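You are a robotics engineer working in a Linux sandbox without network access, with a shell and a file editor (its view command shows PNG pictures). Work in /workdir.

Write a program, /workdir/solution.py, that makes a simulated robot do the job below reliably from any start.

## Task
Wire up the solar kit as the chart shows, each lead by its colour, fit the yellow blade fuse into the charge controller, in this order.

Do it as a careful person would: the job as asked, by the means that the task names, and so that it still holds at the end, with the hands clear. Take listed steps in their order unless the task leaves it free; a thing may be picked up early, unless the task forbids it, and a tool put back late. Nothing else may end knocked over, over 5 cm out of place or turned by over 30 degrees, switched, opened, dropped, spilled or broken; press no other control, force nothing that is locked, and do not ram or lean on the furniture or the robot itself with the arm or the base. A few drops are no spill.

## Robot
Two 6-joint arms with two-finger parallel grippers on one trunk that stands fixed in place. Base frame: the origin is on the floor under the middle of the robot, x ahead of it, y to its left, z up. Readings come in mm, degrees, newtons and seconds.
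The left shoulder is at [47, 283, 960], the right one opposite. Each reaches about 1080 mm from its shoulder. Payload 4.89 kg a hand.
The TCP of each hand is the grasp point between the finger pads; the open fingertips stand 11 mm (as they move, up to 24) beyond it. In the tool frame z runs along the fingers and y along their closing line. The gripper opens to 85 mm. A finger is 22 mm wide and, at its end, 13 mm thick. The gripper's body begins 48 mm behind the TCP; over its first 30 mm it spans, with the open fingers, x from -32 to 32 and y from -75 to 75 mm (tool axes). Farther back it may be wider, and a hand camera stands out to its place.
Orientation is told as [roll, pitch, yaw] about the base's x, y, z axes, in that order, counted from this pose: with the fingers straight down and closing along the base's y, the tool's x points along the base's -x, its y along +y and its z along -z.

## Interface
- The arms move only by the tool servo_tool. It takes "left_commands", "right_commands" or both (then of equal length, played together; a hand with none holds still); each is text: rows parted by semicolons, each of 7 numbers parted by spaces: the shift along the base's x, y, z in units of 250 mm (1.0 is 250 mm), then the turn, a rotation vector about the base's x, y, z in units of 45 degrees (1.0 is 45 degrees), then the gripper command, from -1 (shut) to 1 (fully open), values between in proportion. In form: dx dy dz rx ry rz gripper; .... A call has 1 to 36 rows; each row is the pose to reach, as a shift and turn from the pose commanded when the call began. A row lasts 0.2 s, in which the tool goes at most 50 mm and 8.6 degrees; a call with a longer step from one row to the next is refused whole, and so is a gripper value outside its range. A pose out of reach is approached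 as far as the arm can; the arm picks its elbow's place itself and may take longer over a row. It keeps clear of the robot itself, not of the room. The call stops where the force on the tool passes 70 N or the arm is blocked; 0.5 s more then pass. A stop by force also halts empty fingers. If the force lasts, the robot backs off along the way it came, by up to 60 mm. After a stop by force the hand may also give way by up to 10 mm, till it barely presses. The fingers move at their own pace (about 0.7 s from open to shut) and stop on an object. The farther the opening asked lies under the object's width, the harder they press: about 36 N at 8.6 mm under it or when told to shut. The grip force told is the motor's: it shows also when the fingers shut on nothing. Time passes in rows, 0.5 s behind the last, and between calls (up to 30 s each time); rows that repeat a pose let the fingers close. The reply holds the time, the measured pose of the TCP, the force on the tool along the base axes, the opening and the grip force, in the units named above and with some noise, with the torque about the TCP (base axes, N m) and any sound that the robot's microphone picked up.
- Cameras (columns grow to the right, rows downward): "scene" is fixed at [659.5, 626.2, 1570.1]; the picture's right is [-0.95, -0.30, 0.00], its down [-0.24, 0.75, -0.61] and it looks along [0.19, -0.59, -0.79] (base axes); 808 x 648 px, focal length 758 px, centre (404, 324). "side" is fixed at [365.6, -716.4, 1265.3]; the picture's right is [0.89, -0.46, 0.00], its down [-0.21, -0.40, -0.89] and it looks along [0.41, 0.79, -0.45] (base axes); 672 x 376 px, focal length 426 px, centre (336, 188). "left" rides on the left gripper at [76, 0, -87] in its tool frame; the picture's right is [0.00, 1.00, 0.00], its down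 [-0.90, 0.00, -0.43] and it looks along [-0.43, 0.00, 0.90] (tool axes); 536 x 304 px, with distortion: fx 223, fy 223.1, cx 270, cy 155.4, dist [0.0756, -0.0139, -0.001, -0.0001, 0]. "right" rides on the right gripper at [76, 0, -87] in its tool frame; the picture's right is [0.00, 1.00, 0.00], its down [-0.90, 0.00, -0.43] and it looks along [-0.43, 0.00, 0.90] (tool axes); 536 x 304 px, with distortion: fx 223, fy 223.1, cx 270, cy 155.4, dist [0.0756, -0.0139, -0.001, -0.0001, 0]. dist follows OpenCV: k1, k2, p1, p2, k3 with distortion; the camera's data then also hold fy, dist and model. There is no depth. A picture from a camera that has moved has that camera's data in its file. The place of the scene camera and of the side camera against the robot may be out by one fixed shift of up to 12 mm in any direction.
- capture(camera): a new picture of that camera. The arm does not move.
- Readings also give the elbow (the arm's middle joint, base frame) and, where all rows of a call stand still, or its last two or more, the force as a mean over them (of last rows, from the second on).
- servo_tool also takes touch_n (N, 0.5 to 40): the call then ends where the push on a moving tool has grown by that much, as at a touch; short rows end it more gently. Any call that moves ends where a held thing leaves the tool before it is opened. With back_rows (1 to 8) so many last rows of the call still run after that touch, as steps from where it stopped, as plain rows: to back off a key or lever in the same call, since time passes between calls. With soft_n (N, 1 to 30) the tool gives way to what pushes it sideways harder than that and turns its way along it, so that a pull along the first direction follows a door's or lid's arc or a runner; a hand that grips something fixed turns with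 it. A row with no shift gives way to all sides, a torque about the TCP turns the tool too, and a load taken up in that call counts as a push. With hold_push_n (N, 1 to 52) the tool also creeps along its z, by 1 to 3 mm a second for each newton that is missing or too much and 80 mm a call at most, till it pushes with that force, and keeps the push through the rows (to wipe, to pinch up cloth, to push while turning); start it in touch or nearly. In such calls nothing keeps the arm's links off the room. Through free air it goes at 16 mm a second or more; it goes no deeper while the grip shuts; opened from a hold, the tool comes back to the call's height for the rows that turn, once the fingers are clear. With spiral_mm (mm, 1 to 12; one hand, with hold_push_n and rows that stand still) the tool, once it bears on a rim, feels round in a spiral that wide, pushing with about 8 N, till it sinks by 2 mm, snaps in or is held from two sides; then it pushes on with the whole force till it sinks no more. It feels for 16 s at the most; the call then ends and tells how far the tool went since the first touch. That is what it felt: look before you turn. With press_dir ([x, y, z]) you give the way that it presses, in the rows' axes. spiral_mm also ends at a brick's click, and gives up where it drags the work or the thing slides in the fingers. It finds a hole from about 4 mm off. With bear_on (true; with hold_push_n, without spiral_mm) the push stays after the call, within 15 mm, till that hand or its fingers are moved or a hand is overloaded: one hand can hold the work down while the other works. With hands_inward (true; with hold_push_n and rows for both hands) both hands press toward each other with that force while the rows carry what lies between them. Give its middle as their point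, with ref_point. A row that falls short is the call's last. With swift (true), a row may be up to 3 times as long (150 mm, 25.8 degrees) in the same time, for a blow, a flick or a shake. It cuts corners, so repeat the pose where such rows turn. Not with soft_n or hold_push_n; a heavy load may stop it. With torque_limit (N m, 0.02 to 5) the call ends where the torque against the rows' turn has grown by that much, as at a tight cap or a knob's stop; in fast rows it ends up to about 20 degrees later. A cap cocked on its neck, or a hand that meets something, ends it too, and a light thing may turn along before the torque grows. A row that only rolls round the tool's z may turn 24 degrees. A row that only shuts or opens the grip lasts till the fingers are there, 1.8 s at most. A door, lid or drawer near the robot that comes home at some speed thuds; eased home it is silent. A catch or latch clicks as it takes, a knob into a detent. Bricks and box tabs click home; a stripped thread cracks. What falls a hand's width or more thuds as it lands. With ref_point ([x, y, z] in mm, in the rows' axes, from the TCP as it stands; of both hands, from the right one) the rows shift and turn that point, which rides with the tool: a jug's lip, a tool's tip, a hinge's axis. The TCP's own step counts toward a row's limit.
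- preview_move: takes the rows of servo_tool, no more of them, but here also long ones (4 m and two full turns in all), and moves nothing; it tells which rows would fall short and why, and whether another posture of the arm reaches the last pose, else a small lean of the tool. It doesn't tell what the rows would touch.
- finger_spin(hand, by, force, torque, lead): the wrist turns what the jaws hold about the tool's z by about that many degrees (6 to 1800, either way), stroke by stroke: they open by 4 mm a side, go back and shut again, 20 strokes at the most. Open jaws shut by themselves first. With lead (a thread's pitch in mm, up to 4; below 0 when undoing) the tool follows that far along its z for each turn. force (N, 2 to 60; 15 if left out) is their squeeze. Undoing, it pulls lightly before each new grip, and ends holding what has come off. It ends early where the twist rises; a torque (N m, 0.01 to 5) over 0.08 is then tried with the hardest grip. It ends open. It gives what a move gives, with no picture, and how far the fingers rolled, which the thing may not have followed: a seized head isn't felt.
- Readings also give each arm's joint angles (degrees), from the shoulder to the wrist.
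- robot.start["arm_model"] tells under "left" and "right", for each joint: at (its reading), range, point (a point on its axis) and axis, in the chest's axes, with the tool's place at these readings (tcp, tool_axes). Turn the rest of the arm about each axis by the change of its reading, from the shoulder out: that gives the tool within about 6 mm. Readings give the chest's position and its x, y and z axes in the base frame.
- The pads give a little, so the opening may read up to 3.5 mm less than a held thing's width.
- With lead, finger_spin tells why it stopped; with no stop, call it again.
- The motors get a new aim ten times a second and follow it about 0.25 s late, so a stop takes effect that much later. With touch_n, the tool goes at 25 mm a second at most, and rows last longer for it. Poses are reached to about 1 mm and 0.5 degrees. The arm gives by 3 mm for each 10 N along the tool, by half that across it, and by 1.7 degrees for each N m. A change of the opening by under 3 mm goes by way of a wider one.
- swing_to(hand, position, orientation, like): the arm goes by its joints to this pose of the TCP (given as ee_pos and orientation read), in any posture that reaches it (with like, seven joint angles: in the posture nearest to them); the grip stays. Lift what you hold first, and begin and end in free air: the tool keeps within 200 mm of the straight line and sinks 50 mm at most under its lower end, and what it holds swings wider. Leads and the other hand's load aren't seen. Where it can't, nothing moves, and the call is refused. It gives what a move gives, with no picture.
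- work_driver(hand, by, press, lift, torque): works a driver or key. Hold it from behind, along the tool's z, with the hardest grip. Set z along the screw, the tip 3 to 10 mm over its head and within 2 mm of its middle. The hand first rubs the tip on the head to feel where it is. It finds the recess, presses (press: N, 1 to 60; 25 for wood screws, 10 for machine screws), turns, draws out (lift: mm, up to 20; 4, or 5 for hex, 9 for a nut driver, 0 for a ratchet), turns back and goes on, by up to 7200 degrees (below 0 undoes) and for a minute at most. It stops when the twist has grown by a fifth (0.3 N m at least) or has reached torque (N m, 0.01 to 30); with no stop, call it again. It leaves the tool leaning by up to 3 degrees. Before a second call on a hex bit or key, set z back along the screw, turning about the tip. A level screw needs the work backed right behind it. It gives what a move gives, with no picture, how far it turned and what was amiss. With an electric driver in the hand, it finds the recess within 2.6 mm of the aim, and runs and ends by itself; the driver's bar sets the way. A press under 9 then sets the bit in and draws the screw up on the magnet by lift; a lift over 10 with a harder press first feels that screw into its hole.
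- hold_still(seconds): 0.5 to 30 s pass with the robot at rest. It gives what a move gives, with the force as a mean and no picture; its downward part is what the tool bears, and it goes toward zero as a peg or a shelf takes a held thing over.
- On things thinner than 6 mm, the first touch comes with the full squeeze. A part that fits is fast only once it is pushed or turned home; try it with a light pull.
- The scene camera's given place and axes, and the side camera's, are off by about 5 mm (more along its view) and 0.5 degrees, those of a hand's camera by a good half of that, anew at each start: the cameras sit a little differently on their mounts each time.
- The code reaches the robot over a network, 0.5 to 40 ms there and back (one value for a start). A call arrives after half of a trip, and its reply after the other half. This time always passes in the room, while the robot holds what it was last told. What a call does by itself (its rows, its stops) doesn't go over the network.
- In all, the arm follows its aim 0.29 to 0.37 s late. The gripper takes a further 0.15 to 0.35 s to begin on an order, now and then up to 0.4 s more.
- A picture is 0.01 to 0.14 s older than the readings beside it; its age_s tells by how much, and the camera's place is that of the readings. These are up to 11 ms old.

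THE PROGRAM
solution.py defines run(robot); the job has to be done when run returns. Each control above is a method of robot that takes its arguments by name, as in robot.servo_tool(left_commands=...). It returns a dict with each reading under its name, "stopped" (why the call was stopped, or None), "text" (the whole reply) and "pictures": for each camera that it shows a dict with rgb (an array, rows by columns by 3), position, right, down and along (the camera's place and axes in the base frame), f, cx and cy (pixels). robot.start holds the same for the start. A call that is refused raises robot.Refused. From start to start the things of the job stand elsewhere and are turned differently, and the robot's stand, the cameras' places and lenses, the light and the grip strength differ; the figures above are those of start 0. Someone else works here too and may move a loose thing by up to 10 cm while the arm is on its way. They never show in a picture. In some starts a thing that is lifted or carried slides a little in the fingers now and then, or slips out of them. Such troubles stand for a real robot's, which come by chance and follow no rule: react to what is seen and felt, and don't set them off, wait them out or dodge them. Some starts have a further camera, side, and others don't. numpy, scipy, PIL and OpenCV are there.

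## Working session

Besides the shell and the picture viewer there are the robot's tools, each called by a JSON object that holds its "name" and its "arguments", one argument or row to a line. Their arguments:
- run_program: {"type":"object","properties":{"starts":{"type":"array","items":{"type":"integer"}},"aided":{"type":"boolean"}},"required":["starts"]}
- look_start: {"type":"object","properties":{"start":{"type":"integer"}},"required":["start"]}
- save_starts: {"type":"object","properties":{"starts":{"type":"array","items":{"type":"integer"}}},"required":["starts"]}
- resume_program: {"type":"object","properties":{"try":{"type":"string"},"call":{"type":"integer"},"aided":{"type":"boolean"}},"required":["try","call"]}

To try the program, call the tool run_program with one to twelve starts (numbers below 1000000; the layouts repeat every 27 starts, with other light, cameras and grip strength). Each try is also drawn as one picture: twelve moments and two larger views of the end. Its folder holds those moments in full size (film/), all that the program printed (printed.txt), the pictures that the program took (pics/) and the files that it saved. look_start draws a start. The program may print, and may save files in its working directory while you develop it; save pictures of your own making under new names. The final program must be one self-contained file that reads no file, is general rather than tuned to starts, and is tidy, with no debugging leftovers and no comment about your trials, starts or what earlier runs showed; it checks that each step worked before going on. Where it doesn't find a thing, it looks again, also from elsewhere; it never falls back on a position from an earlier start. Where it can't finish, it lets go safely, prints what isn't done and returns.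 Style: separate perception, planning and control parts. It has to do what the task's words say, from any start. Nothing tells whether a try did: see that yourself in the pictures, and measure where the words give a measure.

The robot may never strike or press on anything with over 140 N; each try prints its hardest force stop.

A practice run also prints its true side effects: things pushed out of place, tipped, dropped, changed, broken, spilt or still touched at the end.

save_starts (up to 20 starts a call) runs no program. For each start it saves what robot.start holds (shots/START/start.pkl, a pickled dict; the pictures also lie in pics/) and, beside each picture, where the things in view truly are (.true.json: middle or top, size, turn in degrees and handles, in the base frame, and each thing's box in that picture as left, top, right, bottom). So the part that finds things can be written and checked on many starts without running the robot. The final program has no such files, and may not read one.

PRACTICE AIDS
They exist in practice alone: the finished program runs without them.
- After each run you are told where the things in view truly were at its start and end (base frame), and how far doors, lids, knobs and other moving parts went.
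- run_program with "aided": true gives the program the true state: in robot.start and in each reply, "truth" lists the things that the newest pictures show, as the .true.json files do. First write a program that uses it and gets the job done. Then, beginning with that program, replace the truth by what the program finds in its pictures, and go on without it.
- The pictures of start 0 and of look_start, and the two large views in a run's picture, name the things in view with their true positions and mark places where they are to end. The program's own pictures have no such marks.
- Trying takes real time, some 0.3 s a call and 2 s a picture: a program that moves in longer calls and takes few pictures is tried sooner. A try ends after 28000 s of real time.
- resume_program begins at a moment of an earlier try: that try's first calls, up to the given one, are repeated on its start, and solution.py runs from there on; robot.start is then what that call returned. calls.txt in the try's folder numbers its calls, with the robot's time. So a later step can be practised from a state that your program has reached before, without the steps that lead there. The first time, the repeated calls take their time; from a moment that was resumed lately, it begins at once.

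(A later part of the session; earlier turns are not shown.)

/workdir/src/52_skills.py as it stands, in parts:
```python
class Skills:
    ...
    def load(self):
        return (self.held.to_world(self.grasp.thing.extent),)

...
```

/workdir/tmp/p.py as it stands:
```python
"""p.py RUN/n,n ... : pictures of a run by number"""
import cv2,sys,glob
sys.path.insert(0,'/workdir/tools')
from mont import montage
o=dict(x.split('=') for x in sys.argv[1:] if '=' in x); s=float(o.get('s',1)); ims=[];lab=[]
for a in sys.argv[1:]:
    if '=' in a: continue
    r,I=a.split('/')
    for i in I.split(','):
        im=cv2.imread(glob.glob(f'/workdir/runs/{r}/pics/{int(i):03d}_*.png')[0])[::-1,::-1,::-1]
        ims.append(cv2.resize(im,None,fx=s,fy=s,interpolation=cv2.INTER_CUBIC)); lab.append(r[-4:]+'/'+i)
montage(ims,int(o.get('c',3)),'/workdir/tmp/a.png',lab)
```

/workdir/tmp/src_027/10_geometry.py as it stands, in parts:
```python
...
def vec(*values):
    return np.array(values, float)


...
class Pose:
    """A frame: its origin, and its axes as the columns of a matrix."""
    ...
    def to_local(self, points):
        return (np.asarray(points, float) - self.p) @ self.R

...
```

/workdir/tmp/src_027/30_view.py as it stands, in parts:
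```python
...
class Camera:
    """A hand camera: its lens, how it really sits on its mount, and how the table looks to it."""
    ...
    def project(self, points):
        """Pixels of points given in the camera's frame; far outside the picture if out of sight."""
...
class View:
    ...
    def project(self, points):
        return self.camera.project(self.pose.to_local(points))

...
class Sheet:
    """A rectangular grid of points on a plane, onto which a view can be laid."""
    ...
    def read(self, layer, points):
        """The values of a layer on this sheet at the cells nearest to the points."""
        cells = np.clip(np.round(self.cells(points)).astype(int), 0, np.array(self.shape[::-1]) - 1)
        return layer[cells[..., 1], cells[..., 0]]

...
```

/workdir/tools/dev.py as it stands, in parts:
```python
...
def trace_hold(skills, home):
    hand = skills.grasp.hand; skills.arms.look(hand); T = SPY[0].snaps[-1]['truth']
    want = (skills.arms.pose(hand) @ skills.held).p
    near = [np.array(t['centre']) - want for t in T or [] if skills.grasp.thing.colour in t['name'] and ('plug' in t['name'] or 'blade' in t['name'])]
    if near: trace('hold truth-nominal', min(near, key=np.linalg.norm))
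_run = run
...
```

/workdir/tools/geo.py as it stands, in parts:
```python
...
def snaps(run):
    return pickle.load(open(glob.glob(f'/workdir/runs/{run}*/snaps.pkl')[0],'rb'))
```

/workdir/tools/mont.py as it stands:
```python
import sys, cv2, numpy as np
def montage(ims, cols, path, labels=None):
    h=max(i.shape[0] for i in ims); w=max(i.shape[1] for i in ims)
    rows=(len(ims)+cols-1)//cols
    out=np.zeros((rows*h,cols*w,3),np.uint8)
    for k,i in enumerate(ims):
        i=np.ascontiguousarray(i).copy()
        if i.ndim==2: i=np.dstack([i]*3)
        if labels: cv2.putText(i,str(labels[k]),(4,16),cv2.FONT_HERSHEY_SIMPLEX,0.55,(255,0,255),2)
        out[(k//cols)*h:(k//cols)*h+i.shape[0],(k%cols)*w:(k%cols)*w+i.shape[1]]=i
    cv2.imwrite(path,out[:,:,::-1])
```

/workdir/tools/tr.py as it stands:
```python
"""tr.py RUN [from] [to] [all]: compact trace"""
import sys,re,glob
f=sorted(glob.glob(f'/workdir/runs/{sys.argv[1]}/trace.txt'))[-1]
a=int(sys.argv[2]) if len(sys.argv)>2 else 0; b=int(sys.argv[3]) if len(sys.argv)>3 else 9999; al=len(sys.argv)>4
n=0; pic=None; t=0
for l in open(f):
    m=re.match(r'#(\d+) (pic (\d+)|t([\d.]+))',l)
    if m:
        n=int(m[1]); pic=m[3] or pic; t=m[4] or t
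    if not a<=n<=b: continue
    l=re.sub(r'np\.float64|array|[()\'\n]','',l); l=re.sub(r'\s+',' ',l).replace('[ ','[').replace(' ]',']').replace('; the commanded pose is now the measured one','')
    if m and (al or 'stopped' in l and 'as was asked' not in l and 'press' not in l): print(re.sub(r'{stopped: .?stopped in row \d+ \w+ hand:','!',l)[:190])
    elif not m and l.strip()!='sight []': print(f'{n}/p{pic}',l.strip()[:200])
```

View /workdir/tmp/a.png

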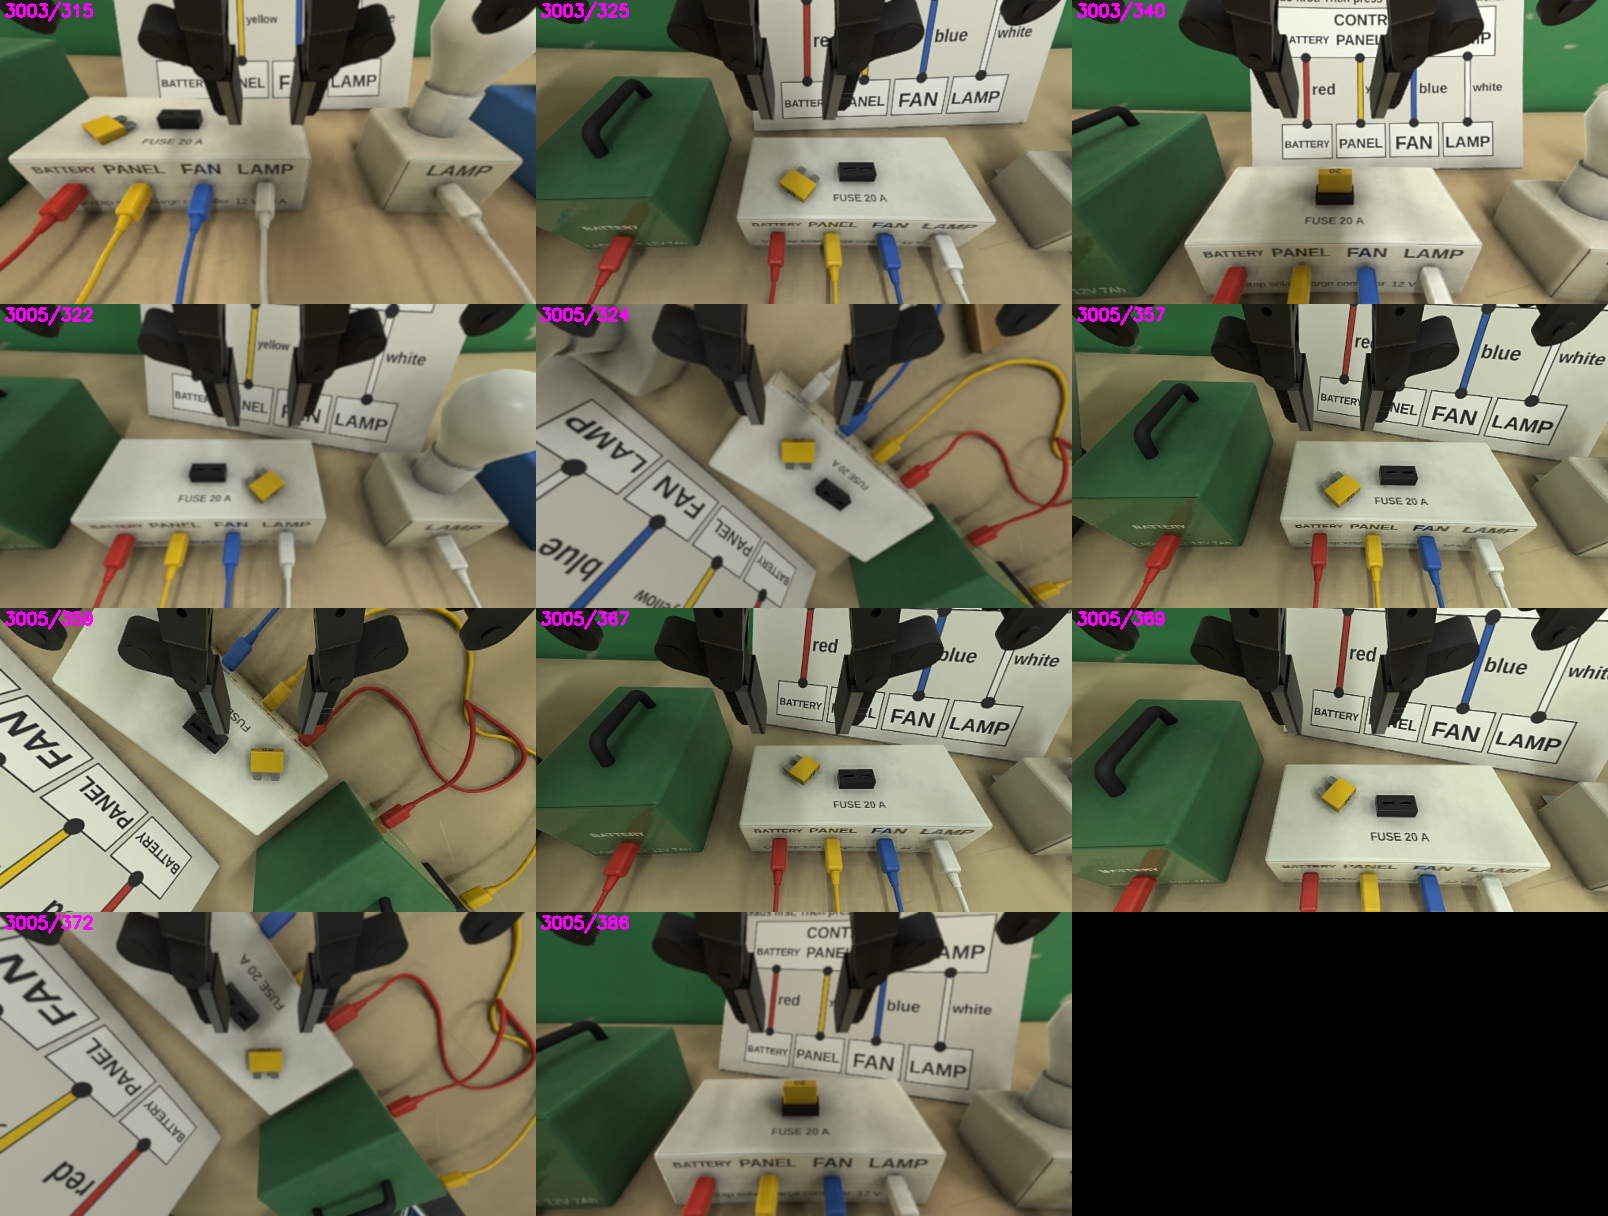

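{"name": "run_program", "arguments": {
  "starts": [3006,3007,3008,3009,3010,3011]
}}

```text
start 3006: the program ran to its end; ended at 1118 s after 293 calls; force stops 0; side effects: none; picture: runs/029_start3006/film.png
truly, at the start (base frame, mm): yellow kit lead middle [722.0, -63.0, 743.0]; yellow barrel plug middle [613.0, 57.0, 747.0], turned 125.0 degrees; yellow barrel plug middle [649.0, 82.0, 747.0], turned 94.0 degrees; red kit lead middle [800.0, -223.0, 743.0]; red barrel plug middle [782.0, -79.0, 747.0], turned 28.0 degrees; red barrel plug middle [822.0, -60.0, 747.0], turned 94.0 degrees; white kit lead middle [648.0, 392.0, 743.0]; white barrel plug middle [639.0, 231.0, 747.0], turned 93.0 degrees; white barrel plug middle [682.0, 233.0, 747.0], turned 85.0 degrees; blue kit lead middle [721.0, 420.0, 743.0]; blue barrel plug middle [736.0, 261.0, 747.0], turned 139.0 degrees; blue barrel plug middle [779.0, 266.0, 747.0], turned 111.0 degrees; yellow blade fuse middle [859.0, 230.0, 744.0], turned -40.0 degrees; charge controller middle [941.0, 100.0, 779.0], turned -90.0 degrees
truly, at the end (base frame, mm): yellow kit lead middle [755.0, 303.0, 752.0]; yellow barrel plug middle [866.0, 125.0, 775.0], turned 171.0 degrees; yellow barrel plug middle [866.0, 485.0, 775.0], turned 175.0 degrees; red kit lead middle [715.0, 263.0, 757.0]; red barrel plug middle [866.0, 315.0, 775.0], turned -5.0 degrees; red barrel plug middle [866.0, 175.0, 775.0], turned -90.0 degrees; white kit lead middle [710.0, -32.0, 757.0]; white barrel plug middle [866.0, -120.0, 775.0], turned -50.0 degrees; white barrel plug middle [866.0, 25.0, 775.0], turned -145.0 degrees; blue kit lead middle [736.0, -102.0, 754.0]; blue barrel plug middle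 [866.0, 75.0, 775.0], turned 71.0 degrees; blue barrel plug middle [866.0, -275.0, 775.0], turned 70.0 degrees; yellow blade fuse middle [925.0, 100.0, 823.0], turned 90.0 degrees; charge controller middle [941.0, 100.0, 779.0], turned -90.0 degrees
Done: the kit is wired and the fuse is fitted.

start 3007: the program ran to its end; ended at 1290 s after 349 calls; force stops 0; side effects: none; picture: runs/029_start3007/film.png
truly, at the start (base frame, mm): yellow kit lead middle [672.0, -232.0, 743.0]; yellow barrel plug middle [649.0, -72.0, 747.0], turned 74.0 degrees; yellow barrel plug middle [693.0, -72.0, 747.0], turned 60.0 degrees; red kit lead middle [760.0, -131.0, 744.0]; red barrel plug middle [826.0, 17.0, 747.0], turned 113.0 degrees; red barrel plug middle [864.0, -5.0, 747.0], turned 91.0 degrees; white kit lead middle [678.0, 303.0, 743.0]; white barrel plug middle [658.0, 142.0, 747.0], turned 98.0 degrees; white barrel plug middle [702.0, 142.0, 747.0], turned 85.0 degrees; blue kit lead middle [785.0, 241.0, 743.0]; blue barrel plug middle [776.0, 79.0, 747.0], turned 107.0 degrees; blue barrel plug middle [820.0, 83.0, 747.0], turned 95.0 degrees; yellow blade fuse middle [808.0, 167.0, 748.0], turned -174.0 degrees; charge controller middle [941.0, 0.0, 779.0], turned -90.0 degrees; fuse rest middle [677.0, 3.0, 748.0], turned -98.0 degrees
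truly, at the end (base frame, mm): yellow kit lead middle [737.0, 201.0, 753.0]; yellow barrel plug middle [866.0, 25.0, 775.0], turned 4.0 degrees; yellow barrel plug middle [866.0, 385.0, 775.0], turned -107.0 degrees; red kit lead middle [753.0, 80.0, 762.0]; red barrel plug middle [866.0, 215.0, 774.0], turned -93.0 degrees; red barrel plug middle [865.0, 74.0, 774.0], turned -31.0 degrees; white kit lead middle [709.0, -158.0, 753.0]; white barrel plug middle [866.0, -220.0, 775.0], turned 91.0 degrees; white barrel plug middle [866.0, -76.0, 775.0], turned -79.0 degrees; blue kit lead middle [774.0, -194.0, 752.0]; blue barrel plug middle [866.0, -25.0, 775.0], turned -177.0 degrees; blue barrel plug middle [866.0, -375.0, 775.0], turned -156.0 degrees; yellow blade fuse middle [925.0, 0.0, 823.0], turned 90.0 degrees; charge controller middle [941.0, 0.0, 779.0], turned -90.0 degrees
Done: the kit is wired and the fuse is fitted.

start 3008: the program ran to its end; ended at 2096 s after 811 calls; force stops 0; side effects: none; picture: runs/029_start3008/film.png
truly, at the start (base frame, mm): yellow kit lead middle [610.0, -265.0, 743.0]; yellow barrel plug middle [656.0, -110.0, 747.0], turned 15.0 degrees; yellow barrel plug middle [696.0, -128.0, 747.0], turned 12.0 degrees; red kit lead middle [740.0, -215.0, 743.0]; red barrel plug middle [723.0, -51.0, 747.0], turned 105.0 degrees; red barrel plug middle [764.0, -65.0, 747.0], turned 49.0 degrees; white kit lead middle [626.0, 317.0, 743.0]; white barrel plug middle [637.0, 155.0, 747.0], turned 109.0 degrees; white barrel plug middle [680.0, 164.0, 747.0], turned 96.0 degrees; blue kit lead middle [777.0, 328.0, 743.0]; blue barrel plug middle [800.0, 168.0, 747.0], turned 123.0 degrees;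 blue barrel plug middle [843.0, 180.0, 747.0], turned 103.0 degrees; yellow blade fuse middle [732.0, 33.0, 744.0], turned -68.0 degrees; charge controller middle [941.0, 50.0, 779.0], turned -90.0 degrees; fuse rest middle [661.0, 41.0, 748.0], turned -95.0 degrees
truly, at the end (base frame, mm): yellow kit lead middle [737.0, 255.0, 754.0]; yellow barrel plug middle [866.0, 75.0, 775.0], turned 17.0 degrees; yellow barrel plug middle [866.0, 435.0, 775.0], turned -166.0 degrees; red kit lead middle [730.0, 249.0, 755.0]; red barrel plug middle [863.0, 125.0, 774.0], turned 27.0 degrees; red barrel plug middle [866.0, 265.0, 775.0], turned -157.0 degrees; white kit lead middle [709.0, -108.0, 756.0]; white barrel plug middle [865.0, -170.0, 776.0], turned 81.0 degrees; white barrel plug middle [865.0, -25.0, 776.0], turned 0.0 degrees; blue kit lead middle [758.0, -148.0, 754.0]; blue barrel plug middle [866.0, 24.0, 775.0], turned 172.0 degrees; blue barrel plug middle [866.0, -325.0, 775.0], turned 75.0 degrees; yellow blade fuse middle [914.0, 111.0, 810.0], turned 129.0 degrees; charge controller middle [941.0, 50.0, 779.0], turned -90.0 degrees
Setback: the fuse would not go into its holder
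Not done: the fuse

start 3009: the program ran to its end; ended at 1127 s after 306 calls; force stops 0; side effects: none; picture: runs/029_start3009/film.png
truly, at the start (base frame, mm): yellow kit lead middle [578.0, -283.0, 740.0]; yellow barrel plug middle [617.0, -126.0, 747.0], turned -38.0 degrees; yellow barrel plug middle [658.0, -142.0, 747.0], turned -13.0 degrees; red kit lead middle [799.0, -262.0, 743.0]; red barrel plug middle [864.0, -133.0, 747.0], turned 94.0 degrees; red barrel plug middle [907.0, -140.0, 747.0], turned -12.0 degrees; white kit lead middle [706.0, 352.0, 743.0]; white barrel plug middle [651.0, 200.0, 747.0], turned 85.0 degrees; white barrel plug middle [694.0, 190.0, 747.0], turned 72.0 degrees; blue kit lead middle [825.0, 252.0, 743.0]; blue barrel plug middle [804.0, 91.0, 747.0], turned 107.0 degrees; blue barrel plug middle [848.0, 91.0, 747.0], turned 87.0 degrees; yellow blade fuse middle [794.0, -84.0, 744.0], turned -12.0 degrees; charge controller middle [941.0, 0.0, 779.0], turned -90.0 degrees
truly, at the end (base frame, mm): yellow kit lead middle [734.0, 204.0, 753.0]; yellow barrel plug middle [866.0, 384.0, 776.0], turned 167.0 degrees; yellow barrel plug middle [866.0, 25.0, 775.0], turned 72.0 degrees; red kit lead middle [744.0, 107.0, 762.0]; red barrel plug middle [866.0, 75.0, 775.0], turned 89.0 degrees; red barrel plug middle [866.0, 215.0, 775.0], turned -88.0 degrees; white kit lead middle [753.0, -108.0, 775.0]; white barrel plug middle [866.0, -75.0, 775.0], turned -130.0 degrees; white barrel plug middle [866.0, -220.0, 775.0], turned 91.0 degrees; blue kit lead middle [763.0, -200.0, 753.0]; blue barrel plug middle [865.0, -26.0, 774.0], turned -157.0 degrees; blue barrel plug middle [866.0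, -375.0, 775.0], turned 131.0 degrees; yellow blade fuse middle [925.0, -1.0, 823.0], turned -90.0 degrees; charge controller middle [941.0, 0.0, 779.0], turned -90.0 degrees
Setback: the fingers met something above the red plug
Done: the kit is wired and the fuse is fitted.

start 3010: the program ran to its end; ended at 1026 s after 275 calls; force stops 0; side effects: none; picture: runs/029_start3010/film.png
truly, at the start (base frame, mm): yellow kit lead middle [591.0, -203.0, 741.0]; yellow barrel plug middle [643.0, -49.0, 747.0], turned -24.0 degrees; yellow barrel plug middle [682.0, -69.0, 747.0], turned -14.0 degrees; red kit lead middle [798.0, -206.0, 743.0]; red barrel plug middle [779.0, -45.0, 747.0], turned 117.0 degrees; red barrel plug middle [823.0, -46.0, 747.0], turned 66.0 degrees; white kit lead middle [598.0, 291.0, 742.0]; white barrel plug middle [625.0, 131.0, 747.0], turned 162.0 degrees; white barrel plug middle [667.0, 144.0, 747.0], turned 159.0 degrees; blue kit lead middle [801.0, 399.0, 743.0]; blue barrel plug middle [761.0, 258.0, 747.0], turned 56.0 degrees; blue barrel plug middle [798.0, 235.0, 747.0], turned 61.0 degrees; yellow blade fuse middle [846.0, 107.0, 744.0], turned 42.0 degrees; charge controller middle [941.0, 100.0, 779.0], turned -90.0 degrees
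truly, at the end (base frame, mm): yellow kit lead middle [737.0, 305.0, 753.0]; yellow barrel plug middle [866.0, 125.0, 775.0], turned -109.0 degrees; yellow barrel plug middle [866.0, 485.0, 775.0], turned 126.0 degrees; red kit lead middle [710.0, 253.0, 758.0]; red barrel plug middle [866.0, 175.0, 774.0], turned 9.0 degrees; red barrel plug middle [866.0, 315.0, 775.0], turned -165.0 degrees; white kit lead middle [767.0, -88.0, 755.0]; white barrel plug middle [866.0, 25.0, 775.0], turned -132.0 degrees; white barrel plug middle [866.0, -120.0, 775.0], turned 42.0 degrees; blue kit lead middle [743.0, -103.0, 763.0]; blue barrel plug middle [865.0, 75.0, 774.0], turned 170.0 degrees; blue barrel plug middle [865.0, -275.0, 774.0], turned 89.0 degrees; yellow blade fuse middle [925.0, 99.0, 823.0], turned 90.0 degrees; charge controller middle [941.0, 100.0, 779.0], turned -90.0 degrees
Done: the kit is wired and the fuse is fitted.

start 3011: the program ran to its end; ended at 1093 s after 303 calls; force stops 0; side effects: none; picture: runs/029_start3011/film.png
truly, at the start (base frame, mm): yellow kit lead middle [577.0, -140.0, 739.0]; yellow barrel plug middle [617.0, 17.0, 747.0], turned -40.0 degrees; yellow barrel plug middle [658.0, 0.0, 747.0], turned -15.0 degrees; red kit lead middle [804.0, -342.0, 743.0]; red barrel plug middle [810.0, -180.0, 747.0], turned 108.0 degrees; red barrel plug middle [854.0, -187.0, 747.0], turned 57.0 degrees; white kit lead middle [644.0, 272.0, 743.0]; white barrel plug middle [653.0, 110.0, 747.0], turned 108.0 degrees; white barrel plug middle [696.0, 118.0, 747.0], turned 95.0 degrees; blue kit lead middle [775.0, 162.0, 743.0]; blue barrel plug middle [734.0, 16.0, 747.0], turned 63.0 degrees; blue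 barrel plug middle [774.0, -3.0, 747.0], turned 68.0 degrees; yellow blade fuse middle [812.0, 145.0, 747.0], turned -24.0 degrees; charge controller middle [941.0, 0.0, 779.0], turned -90.0 degrees
truly, at the end (base frame, mm): yellow kit lead middle [756.0, 198.0, 752.0]; yellow barrel plug middle [865.0, 25.0, 774.0], turned -5.0 degrees; yellow barrel plug middle [866.0, 385.0, 775.0], turned -161.0 degrees; red kit lead middle [710.0, 162.0, 752.0]; red barrel plug middle [866.0, 215.0, 775.0], turned 87.0 degrees; red barrel plug middle [866.0, 75.0, 775.0], turned 2.0 degrees; white kit lead middle [753.0, -107.0, 784.0]; white barrel plug middle [865.0, -221.0, 775.0], turned -87.0 degrees; white barrel plug middle [866.0, -75.0, 775.0], turned -117.0 degrees; blue kit lead middle [758.0, -219.0, 751.0]; blue barrel plug middle [866.0, -25.0, 775.0], turned 178.0 degrees; blue barrel plug middle [866.0, -375.0, 775.0], turned 104.0 degrees; yellow blade fuse middle [925.0, 0.0, 823.0], turned 90.0 degrees; charge controller middle [941.0, 0.0, 779.0], turned -90.0 degrees
Setback: the left hand was stopped: stopped in row 5 (left hand): the held thing left the tool; the commanded pose is now the measured one
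Done: the kit is wired and the fuse is fitted.
```

```bash
cd /workdir; ls runs/029_start3008/pics | grep png | awk -F_ '$1>290' | tr '\n' ' ' | sed 's/.png//g; s/_left/L/g; s/_right/R/g'
```

```text
304L 306R 308R 310R 313L 315L 317L 319L 321L 353L 355L 367L 370L 383L 385L 397L 399L 413L 415L 428L 430L 444L 446L 458L 460L 462R 464R 466R 469L 471L 473L 475L 477L 491L 493L 505L 507L 520L 522L 536L 538L 550L 552L 564L 566L 580L 582L 595L 597L 599R 601R 603R 606L 608L 610L 613L 615L 628L 630L 642L 644L 656L 658L 672L 674L 686L 688L 700L 702L 716L 718L 730L 732L 734R 736R 738R 741L 743L 745L 747L 749L 762L 765L 778L 780L 793L 795L 807L 809L 823L 825L 837L 839L 851L 853L 
```

```bash
cd /workdir && python3 tmp/p.py 029_start3008/313,319,321,353,355,367,370,383,385,397,399,413 c=3
```

```text
(no output)
```

View /workdir/tmp/a.png

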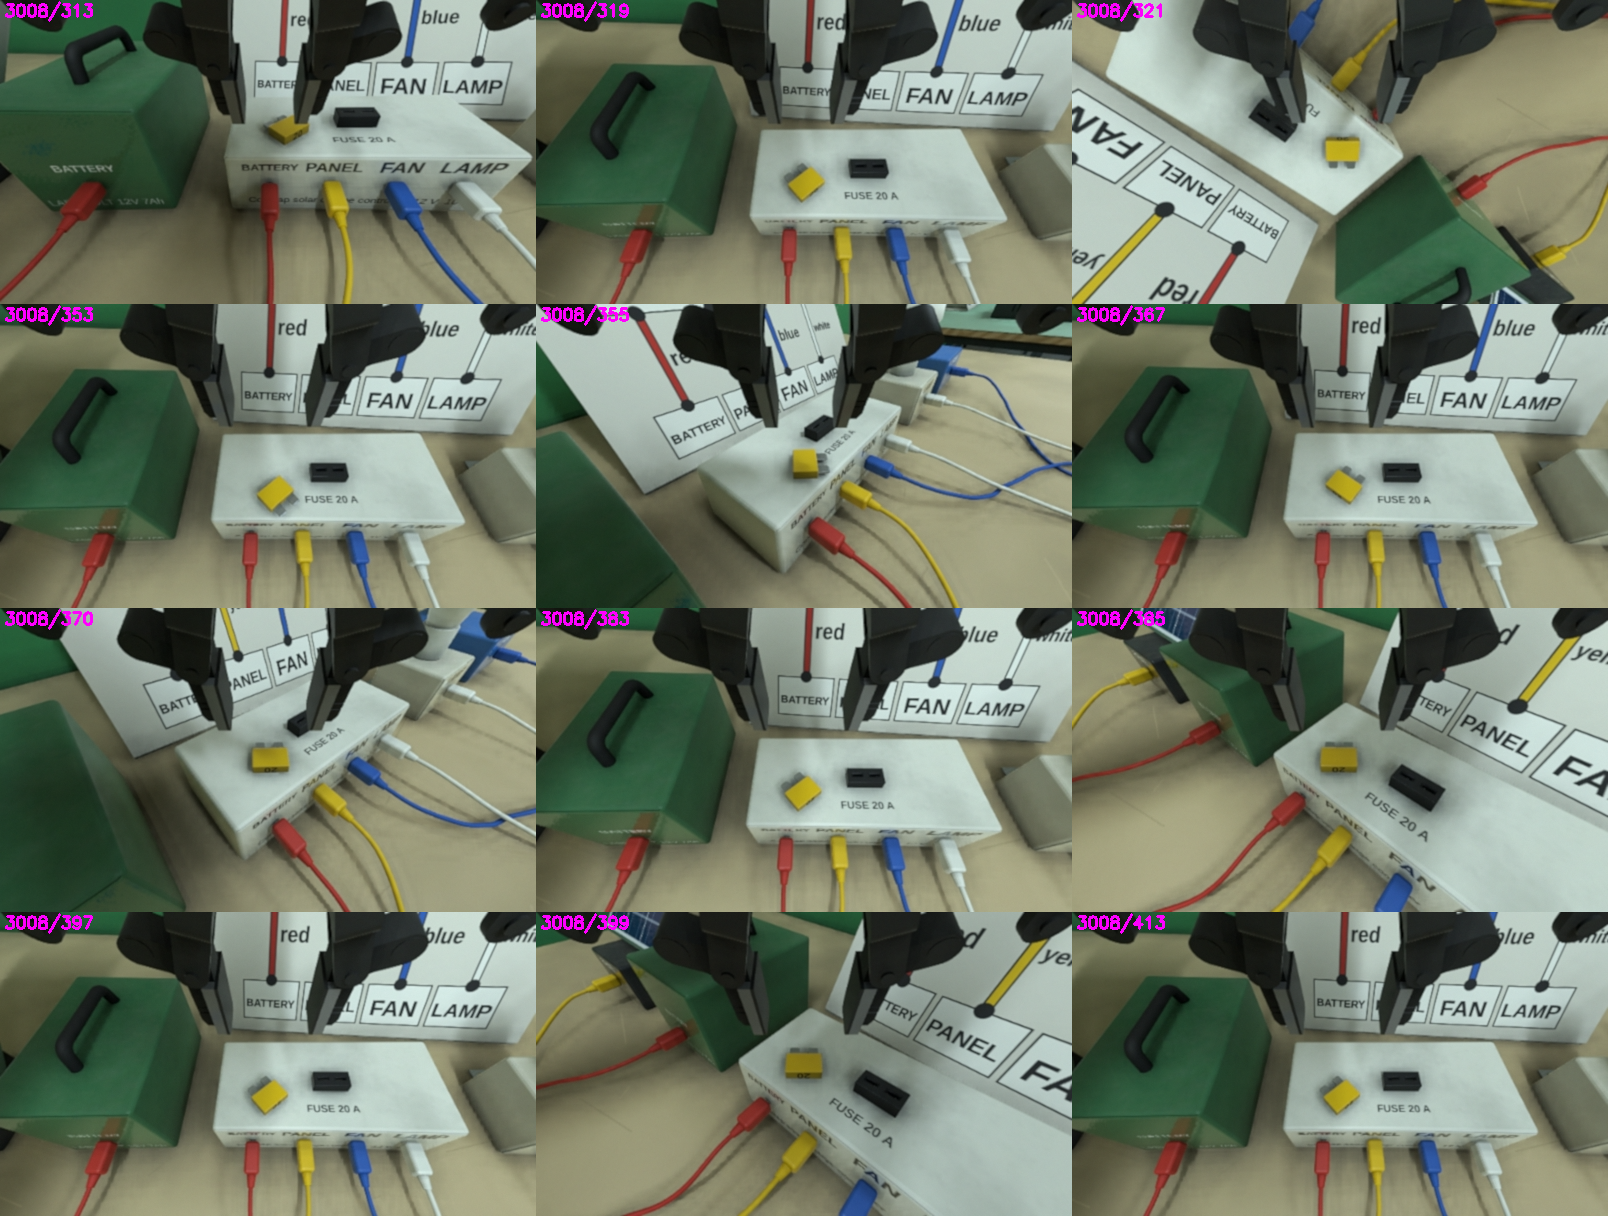

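```bash
cd /workdir && grep -l "fuse would not go" runs/*/printed.txt; for d in runs/01[2-9]_* runs/02[0-7]*; do [ -f $d/trace.txt ] && python3 tools/tr.py $(basename $d) 0 9999 | grep -A12 "plan yellow fuse.*fit, fuse" | grep "plan yellow fuse.*fit\|hold truth\|push to\|spiral\|rock\|touch short\|SETBACK" | sed 's/.*plan yellow fuse \(\[[^]]*\]\) fit, fuse, [0-9]*, \([lr]\)[a-z]*, 180, 0, \(-[0-9]*\).*/\2\3/; s/^[0-9]*\/p[0-9]* //; s/hold truth-nominal/h/; s/push to/p/' | tr '\n' ' ' | sed "s/^/$(basename $d | sed 's/start//') /" | cut -c1-230; echo; done | grep -v "^$"; sed -n '280,312p' runs/029_start3008/calls.txt | tr '\n' ';'
```

```text
runs/028_start3005/printed.txt
runs/029_start3008/printed.txt
012_12 r-55 h [-0.8 0.1 -4.5] p [0.2 0.7 -0.2] snap 
012_17 r-55 h [-0.8 0.1 -3.9] p [-0.2 0.5 -0.1] snap 
012_2 l-55 h [-0.1 0.4 -3.7] p [0.2 -0.4 -0.3] snap 
012_20 l-55 SETBACK the fingers shut to 0.2 mm on the yellow fuse r-55 h [-0.5 0.4 -5.4] p [1.1 0.7 0.8] snap 
012_25 l-55 h [-0.3 0.6 -5.] p [-0.5 0. 0.] snap 
013_57 l-55 h [-0.5 0.3 -5.2] p [0.4 -0.1 -0.6] snap 
013_58 l-48 h [-1. 0.1 -4.3] p [0.2 -0.6 -0.9] snap 
013_70 r-55 h [0.6 0.2 -4.3] p [-0.1 0.7 -0.8] snap 
013_73 l-48 h [-0. -0.4 -5.] p [-0.7 -0.3 0.2] snap 
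013_75 r-55 h [0.6 -0.2 -4.1] p [-0.6 0.1 -0.4] snap 
016_100 l-48 h [0.1 0.3 -4.7] p [0.3 0. 0.2] snap 
016_101 l-55 h [-0.3 0.5 -3.2] p [-0.2 -0.5 -0.7] snap 
016_102 r-55 h [-0.2 -0.6 -5.1] p [-0.2 -0.1 0.6] snap 
016_81 l-55 h [-0.1 -0.7 -4.9] p [-0.1 0.1 0.6] snap 
016_83 l-55 h [0.2 0.1 -4.4] p [-0.5 -0.1 0.2] snap 
016_85 l-55 SETBACK the fingers shut to 0.0 mm on the yellow fuse r-55 h [-0.6 0.3 -3.3] p [-0.3 -0.1 -0.9] snap 
016_89 r-55 h [-0.3 0.5 -4.6] p [0.2 0.7 0.3] snap 
016_98 r-55 h [-0.7 -0.2 -3.8] p [-0.7 0.3 -0.4] snap 
017_1083 l-55 h [-0.7 0.4 -4.6] p [-0.1 0.2 0.4] snap 
017_1179 r-55 h [0.7 0.3 -4.5] p [0.4 -0.1 0.2] snap 
017_282 r-55 h [-0.5 -0. -4.6] p [-0.6 0.6 0.1] snap 
017_367 r-55 h [-0.6 -0.2 -3.9] p [-0.3 0.2 -0.4] snap 
017_433 l-55 h [0.3 0.5 -5.6] p [-0. -0.2 0.9] snap 
017_523 l-48 h [-0.6 0. -3.2] p [-0.5 0.8 -0.3] snap 
017_617 l-55 h [-0.5 0.5 -5.3] p [-0.4 -0.3 0.4] snap 
017_699 l-55 h [0.2 0.5 -4.4] p [-0.6 -0.3 -0.6] snap 
017_781 l-55 h [-0.5 0.1 -6.] p [0.6 0.3 0.7] snap 
017_863 l-55 h [-0.2 0.3 -3.4] p [-0.2 -0.3 -1.2] snap 
017_924 l-55 h [-0.4 0. -4.] p [-0.3 -0.5 -0.1] snap 
023_2012 l-55 h [-0.4 0. -4.7] p [-0.3 -0.7 0.5] snap 
023_2013 r-55 h [-0.5 -0.2 -4.8] p [-0.3 0.2 -0.4] snap 
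023_2018 l-55 h [-0.3 -0.4 -5.1] p [0.7 -0. 0.4] snap 
023_2061 l-55 h [-0.8 -0.2 -7.6] p [0.7 -0.2 1.1] snap 
023_2090 l-55 h [0.4 -0.2 -4.5] p [-1.1 -0.1 -0.2] snap 
023_433 l-55 h [-0.3 -0.1 -6.3] p [0.3 0.2 1.5] snap 
024_2018 l-55 h [0.6 0.2 -3.4] p [-0.6 -0.5 -1.6] snap 
024_2030 l-55 h [-0.1 0.6 -4.1] p [-0.7 -0.8 -0.3] snap 
024_2065 l-55 h [-0.5 -0. -3.7] p [0. -0.3 -0.5] snap 
024_2086 r-55 h [-0.8 0.2 -4.8] p [-0.1 -0.3 0.5] snap 
025_2008 l-55 h [-0.7 -0.2 -4.2] p [0.2 -0.4 0.1] snap 
025_2020 l-55 h [-0.5 -0.5 -4.9] p [0.3 -0.8 1.] snap 
025_2052 l-48 h [-0.6 -0.1 -4.5] p [0.5 -0.1 0.1] snap 
025_2068 r-55 h [-0.2 0.4 -4.3] p [0. -0.1 -0.6] snap 
025_2075 l-55 h [-0.9 0.2 -4.7] p [0.4 0.3 -0.1] snap 
026_2010 r-55 h [0.1 0.2 -4.] p [-0.2 0.3 -1.4] snap 
026_2015 r-55 h [-0.2 0.3 -3.3] p [-0.2 -0.6 -1.4] snap 
026_2029 l-55 h [-0.6 -0. -4.5] p [0. 0. -0.4] snap 
026_2071 l-48 h [-0.6 0.4 -4.1] p [0.7 -0. -2.2] snap 
026_2087 r-55 h [0.1 0.6 -5.2] p [-0. 0.5 -0.3] snap 
027_2013 l-48 h [-0.6 -0.2 -3.8] p [-0.4 0.2 -1.3] snap 
027_2020 l-55 h [0.4 -0.2 -4.7] p [-0.6 -0.3 0.4] snap 
027_2054 l-48 h [-0.2 0.4 -4.8] p [-0.2 -0.4 0.5] snap 
027_2055 l-55 h [0.2 0.1 -3.9] p [0. -0.6 -0.6] snap 
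027_2073 r-55 h [-0.4 -0.2 -4.5] p [-0.3 0.5 -0.6] snap 
027_2077 l-55 h [-0.8 0.4 -4.1] p [0.3 -0.1 0.2] snap 
280 1068.9 s capture;281 1071.8 s servo_tool;282 1073.0 s servo_tool;283 1075.7 s servo_tool;284 1077.3 s servo_tool;285 1079.1 s servo_tool;286 1084.7 s servo_tool;287 1086.7 s servo_tool;288 1087.9 s servo_tool;289 1091.5 s servo_tool;290 1098.0 s servo_tool;291 1099.3 s servo_tool;292 1101.1 s servo_tool;293 1102.3 s servo_tool;294 1104.2 s servo_tool;295 1105.8 s servo_tool;296 1107.4 s servo_tool;297 1111.9 s servo_tool;298 1128.7 s servo_tool;299 1130.0 s servo_tool;300 1131.2 s servo_tool;301 1133.5 s servo_tool;302 1135.5 s servo_tool;303 1141.0 s servo_tool;304 1143.3 s servo_tool;305 1144.5 s servo_tool;306 1145.3 s servo_tool;307 1147.0 s servo_tool;308 1148.8 s servo_tool;309 1154.9 s servo_tool;310 1154.9 s capture;311 1159.9 s servo_tool;312 1159.9 s capture;
```

```bash
cd /workdir && cat > tmp/t4.py <<'E'
import pickle,glob,numpy as np,collections
for d in sorted(glob.glob('/workdir/runs/0[12][0-9]_*/snaps.pkl')):
    if int(d.split('/')[-2][:3])<16: continue
    try: L=pickle.load(open(d,'rb'))
    except Exception: continue
    S=collections.defaultdict(list)
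    for i,p in enumerate(L):
        for t in p['truth'] or []:
            c=np.array(t['centre'])
            if 'plug' in t['name'] and 858<c[0]<868 and 772<c[2]<778: S[t['name'].split()[0],int(round(c[1]/5)*5)].append((i,int(c[0])))
    for k,v in S.items():
        if min(x for _,x in v[1:] or v)<=864: print(d.split('/')[-2],k,' '.join(f'{i}:{x-860}' for j,(i,x) in enumerate(v) if j==0 or x!=v[j-1][1]),'last',v[-1][0])
E
python3 tmp/t4.py; python3 - <<'E'
import pickle
L=pickle.load(open('/workdir/runs/027_start2077/snaps.pkl','rb'))
for t in L[-1]['truth'][:6]: print(t)
E
```

```text
025_start2016 ('red', 25) 71:5 82:6 93:2 95:5 last 116
{'name': 'yellow kit lead', 'centre': [736.0, 203.0, 753.0], 'corners': [[774.0, 54.0, 751.0], [844.0, 25.0, 774.0], [844.0, 385.0, 775.0], [719.0, 297.0, 748.0]], 'top_z': 775.0}
{'name': 'yellow barrel plug', 'centre': [866.0, 25.0, 775.0], 'size': [14.0, 14.0, 48.0], 'yaw': 7.0, 'tilt': 90, 'foot_top_z': [768.0, 782.0]}
{'name': 'yellow barrel plug', 'centre': [866.0, 385.0, 775.0], 'size': [14.0, 14.0, 48.0], 'yaw': -119.0, 'tilt': 90, 'foot_top_z': [768.0, 782.0]}
{'name': 'red kit lead', 'centre': [728.0, 182.0, 782.0], 'corners': [[695.0, 110.0, 779.0], [844.0, 74.0, 775.0], [844.0, 214.0, 775.0], [666.0, 254.0, 781.0]], 'top_z': 826.0}
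{'name': 'red barrel plug', 'centre': [866.0, 75.0, 775.0], 'size': [14.0, 14.0, 48.0], 'yaw': 39.0, 'tilt': 90, 'foot_top_z': [768.0, 782.0]}
{'name': 'red barrel plug', 'centre': [866.0, 214.0, 775.0], 'size': [14.0, 14.0, 48.0], 'yaw': 90.0, 'tilt': 89, 'foot_top_z': [768.0, 783.0]}
```

```bash
cd /workdir && cat > tmp/t5.py <<'E'
exec(open('/workdir/tools/off.py').read())
import json
def load(run,n):
    f=glob.glob(f'/workdir/runs/{run}/pics/{n:03d}_*.png')[0]; j=json.load(open(f[:-3]+'json')); j['rgb']=cv2.imread(f)[...,::-1].copy(); return j
if __name__=='__main__':
    print({k:v for k,v in load('029_start3008',319).items() if k!='rgb'})
    ims=[];lab=[]
    for n in (319,353,367,383,397,413,428,444,458,475,491,505,520,536,550,564,580,595,613,628,642,656,672,686,700,716,730,747,762,778,793,807,823,837,851):
        j=load('029_start3008',n); c=Camera(j); P=Pose(vec(*j['position']),np.column_stack([j['right'],j['down'],j['along']]))
        sh=Sheet(vec(865,100,782),vec(0,-1,0),vec(-1,0,0),(80,60),0.35)
        px=c.project(P.to_local(sh.points)).astype('f4'); ims.append(cv2.remap(j['rgb'],px[...,0],px[...,1],cv2.INTER_CUBIC)); lab.append(str(n))
    montage(ims,7,'/workdir/tmp/a.png',lab)
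E
python3 tmp/t5.py
```

```text
{'position': [820.4, 110.5, 1004.2], 'right': [0.0014, 1.0, 0.0026], 'down': [0.8327, -0.0026, 0.5537], 'along': [0.5537, 0.0012, -0.8327], 'f': 223.0, 'cx': 270.0, 'cy': 155.4, 'fy': 223.1, 'dist': [0.0756, -0.0139, -0.001, -0.0001, 0], 'model': 'radial', 'age_s': 0.115}
```

View /workdir/tmp/a.png

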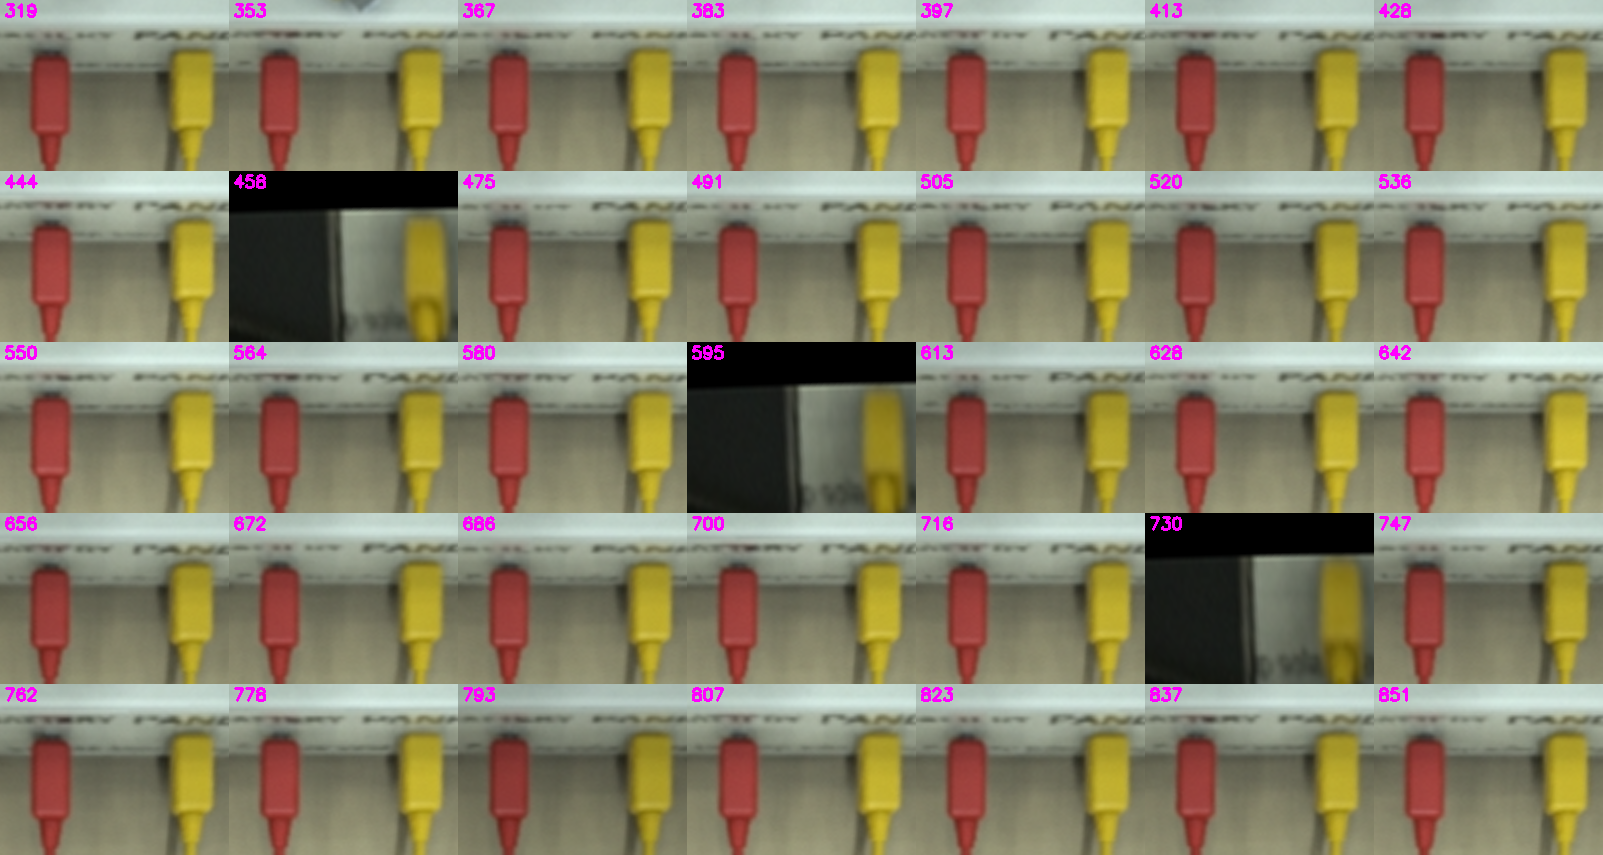

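```bash
cd /workdir && python3 - <<'E'
for run in ('029_start3008','028_start3003'):
    L=[l.split() for l in open(f'runs/{run}/calls.txt') if l[0].isdigit()]
    t=0;out=''
    for n,tt,_,k in L[40:285]:
        out+= f'\n[{n}]' if k=='capture' else ' %.1f'%(float(tt)-t); t=float(tt)
    print(run); print('\n'.join(l for l in out.split('\n') if len(l)>40))
E
for d in runs/01[6-9]_* runs/02[0-7]*; do [ -f $d/trace.txt ] && python3 tools/tr.py $(basename $d) 0 9999 | grep -B1 "snap" | grep -B1 "spiral\|rock" | tr '\n' ' ' | sed "s/^/$(basename $d | sed 's/start//') /"| cut -c1-300; echo; done | grep -v "^$"
```

```text
029_start3008
[52] 3.0 1.3 2.4 2.3 1.6 2.7 2.1 2.4 1.7 1.6 3.1
[74] 3.1 1.2 2.7 1.6 1.7 40.6 6.8 26.8 3.1 1.6 1.4 1.2 3.5 1.6 1.6 4.9
[93] 2.8 1.2 2.6 1.9 1.6 3.5 4.1 6.8 1.7 1.4 1.2 3.3 2.1 1.6 3.5
[118] 3.8 2.2 2.6 1.8 1.7 37.5 16.9 29.8 2.8 1.6 1.5 1.2 3.2 1.6 1.7 4.3
[137] 2.8 1.3 2.6 1.7 1.6 3.5 3.8 6.8 1.6 1.4 1.3 3.3 1.6 1.6 3.9
[161] 2.8 1.3 2.6 1.8 1.7 32.5 0.8 29.7 4.3 2.1 2.4 1.7 1.6 4.7
[185] 2.8 1.2 2.7 1.8 1.7 31.7 21.6 29.7 3.0 1.6 1.5 1.2 3.1 1.5 2.0 1.7 4.3
[205] 3.0 1.5 2.6 1.7 1.6 3.5 6.6 8.5 1.6 1.5 1.2 3.2 1.7 1.6 4.0
[229] 2.8 1.3 2.6 1.8 1.7 34.1 1.6 27.2 3.2 1.6 1.4 3.3 1.8 1.6 3.7
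[247] 2.9 1.3 2.6 1.7 1.6 3.5 6.2 7.7 1.6 1.5 1.2 3.4 1.6 1.6 2.7
028_start3003
[52] 2.7 2.6 1.9 1.6 2.3 2.0 2.5 1.6 1.6 3.5
[75] 2.6 1.2 2.5 1.8 1.7 29.8 18.2 29.7 3.3 1.7 1.4 1.2 3.1 2.1 1.6 4.3
[94] 2.7 1.2 2.7 1.8 1.7 3.4 3.5 6.8 1.6 1.5 1.2 3.4 1.6 1.7 3.7
[120] 3.0 1.2 2.7 1.6 1.7 28.9 21.6 29.7 3.0 1.6 1.4 1.3 3.3 1.7 1.6 4.3
[139] 2.8 1.3 2.6 1.9 1.6 3.4 4.2 6.7 1.6 1.4 1.3 2.8 1.7 1.6 3.7
[163] 3.0 1.2 2.6 1.7 1.6 33.6 1.0 29.3 4.3 2.0 2.3 0.8 1.6 1.8 4.8
[187] 2.9 1.3 2.6 1.8 1.7 30.7 29.6 3.1 1.7 1.4 1.3 3.4 2.0 1.7 4.1
[205] 2.8 1.3 2.6 1.7 1.6 3.4 5.9 8.5 1.7 1.4 1.2 3.4 1.6 1.6 3.8
[229] 2.9 2.7 1.6 1.7 27.4 0.8 29.7 3.2 1.7 1.4 1.2 3.3 1.6 1.6 4.1
[247] 2.8 1.2 2.7 1.8 1.6 3.5 7.3 8.8 1.6 1.4 1.3 2.5 9.6 1.4 1.4 2.1 1.8 3.3
016_100 -- 226/p64 rock to -12.0 [-34. -0.8 15.3] None 227/p64 rock to -24.0 [-32.4 -0.7 6.8] snap 
016_81 315/p80 push to [-10.8 0.3 1.] None 316/p80 spiral to [-0.8 1.4 -2.6] snap 
017_282 222/p62 push to [-3.6 0.3 -2.] None 223/p62 rock to -12.0 [-33.1 0.2 14.8] snap 
017_617 251/p69 push to [-1.8 -0.1 -0.2] None 252/p69 rock to -12.0 [-28.7 0.1 14.5] snap 
017_781 -- 231/p65 rock to -9.0 [-33.7 -6.3 15.7] None 232/p65 rock to 9.0 [-26.3 -9. 21.8] snap 
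017_924 264/p72 push to [-6. -0.8 2.7] None 265/p72 rock to -12.0 [-31.3 -0.4 16.7] snap 
023_2012 268/p72 push to [-4.5 -0.3 0.3] None 269/p72 rock to -12.0 [-31.8 -0.5 17.5] snap 
023_2065 108/p36 push to [-9.8 -0.5 -0.1] None 109/p36 spiral to [-0.8 -0.1 -3.3] snap 
023_433 135/p43 push to [-7.2 0.1 0.2] None 136/p43 spiral to [2.9 -0.7 -0.7] snap 
024_2030 464/p113 push to [-7.5 0.3 -0.6] None 465/p113 spiral to [2.4 -0.9 -3.1] snap 
024_2086 94/p33 rock to 12.0 [-14.6 0.1 21.4] None 95/p33 rock to 0.0 [-17.2 0.3 17.6] snap 
025_2016 263/p70 push to [-1.2 0.6 -0.5] None 264/p70 rock to -12.0 [-29.2 0.6 16.4] snap -- 346/p94 push to [-5.7 0.3 -1.] None 347/p94 spiral to [2.8 0.1 -4.4] snap -- 394/p107 push to [-5.8 -0.3 -0.] None 395/p107 spiral to [3.3 0.5 -5.] snap 
025_2052 367/p92 push to [-14.3 0.1 -0.3] None 368/p92 spiral to [-4.7 -0.6 -1.4] snap 
026_2015 283/p76 push to [-10.1 -0.5 0.2] None 284/p76 spiral to [0.3 -0.8 -3.2] snap 
026_2071 -- 222/p64 rock to -12.0 [-34.2 -0.4 15.9] None 223/p64 rock to -24.0 [-32.5 -0.5 7.3] snap -- 241/p67 push to [-9.1 -0.3 0.4] None 242/p67 spiral to [1. -0.2 -2.7] snap 
```

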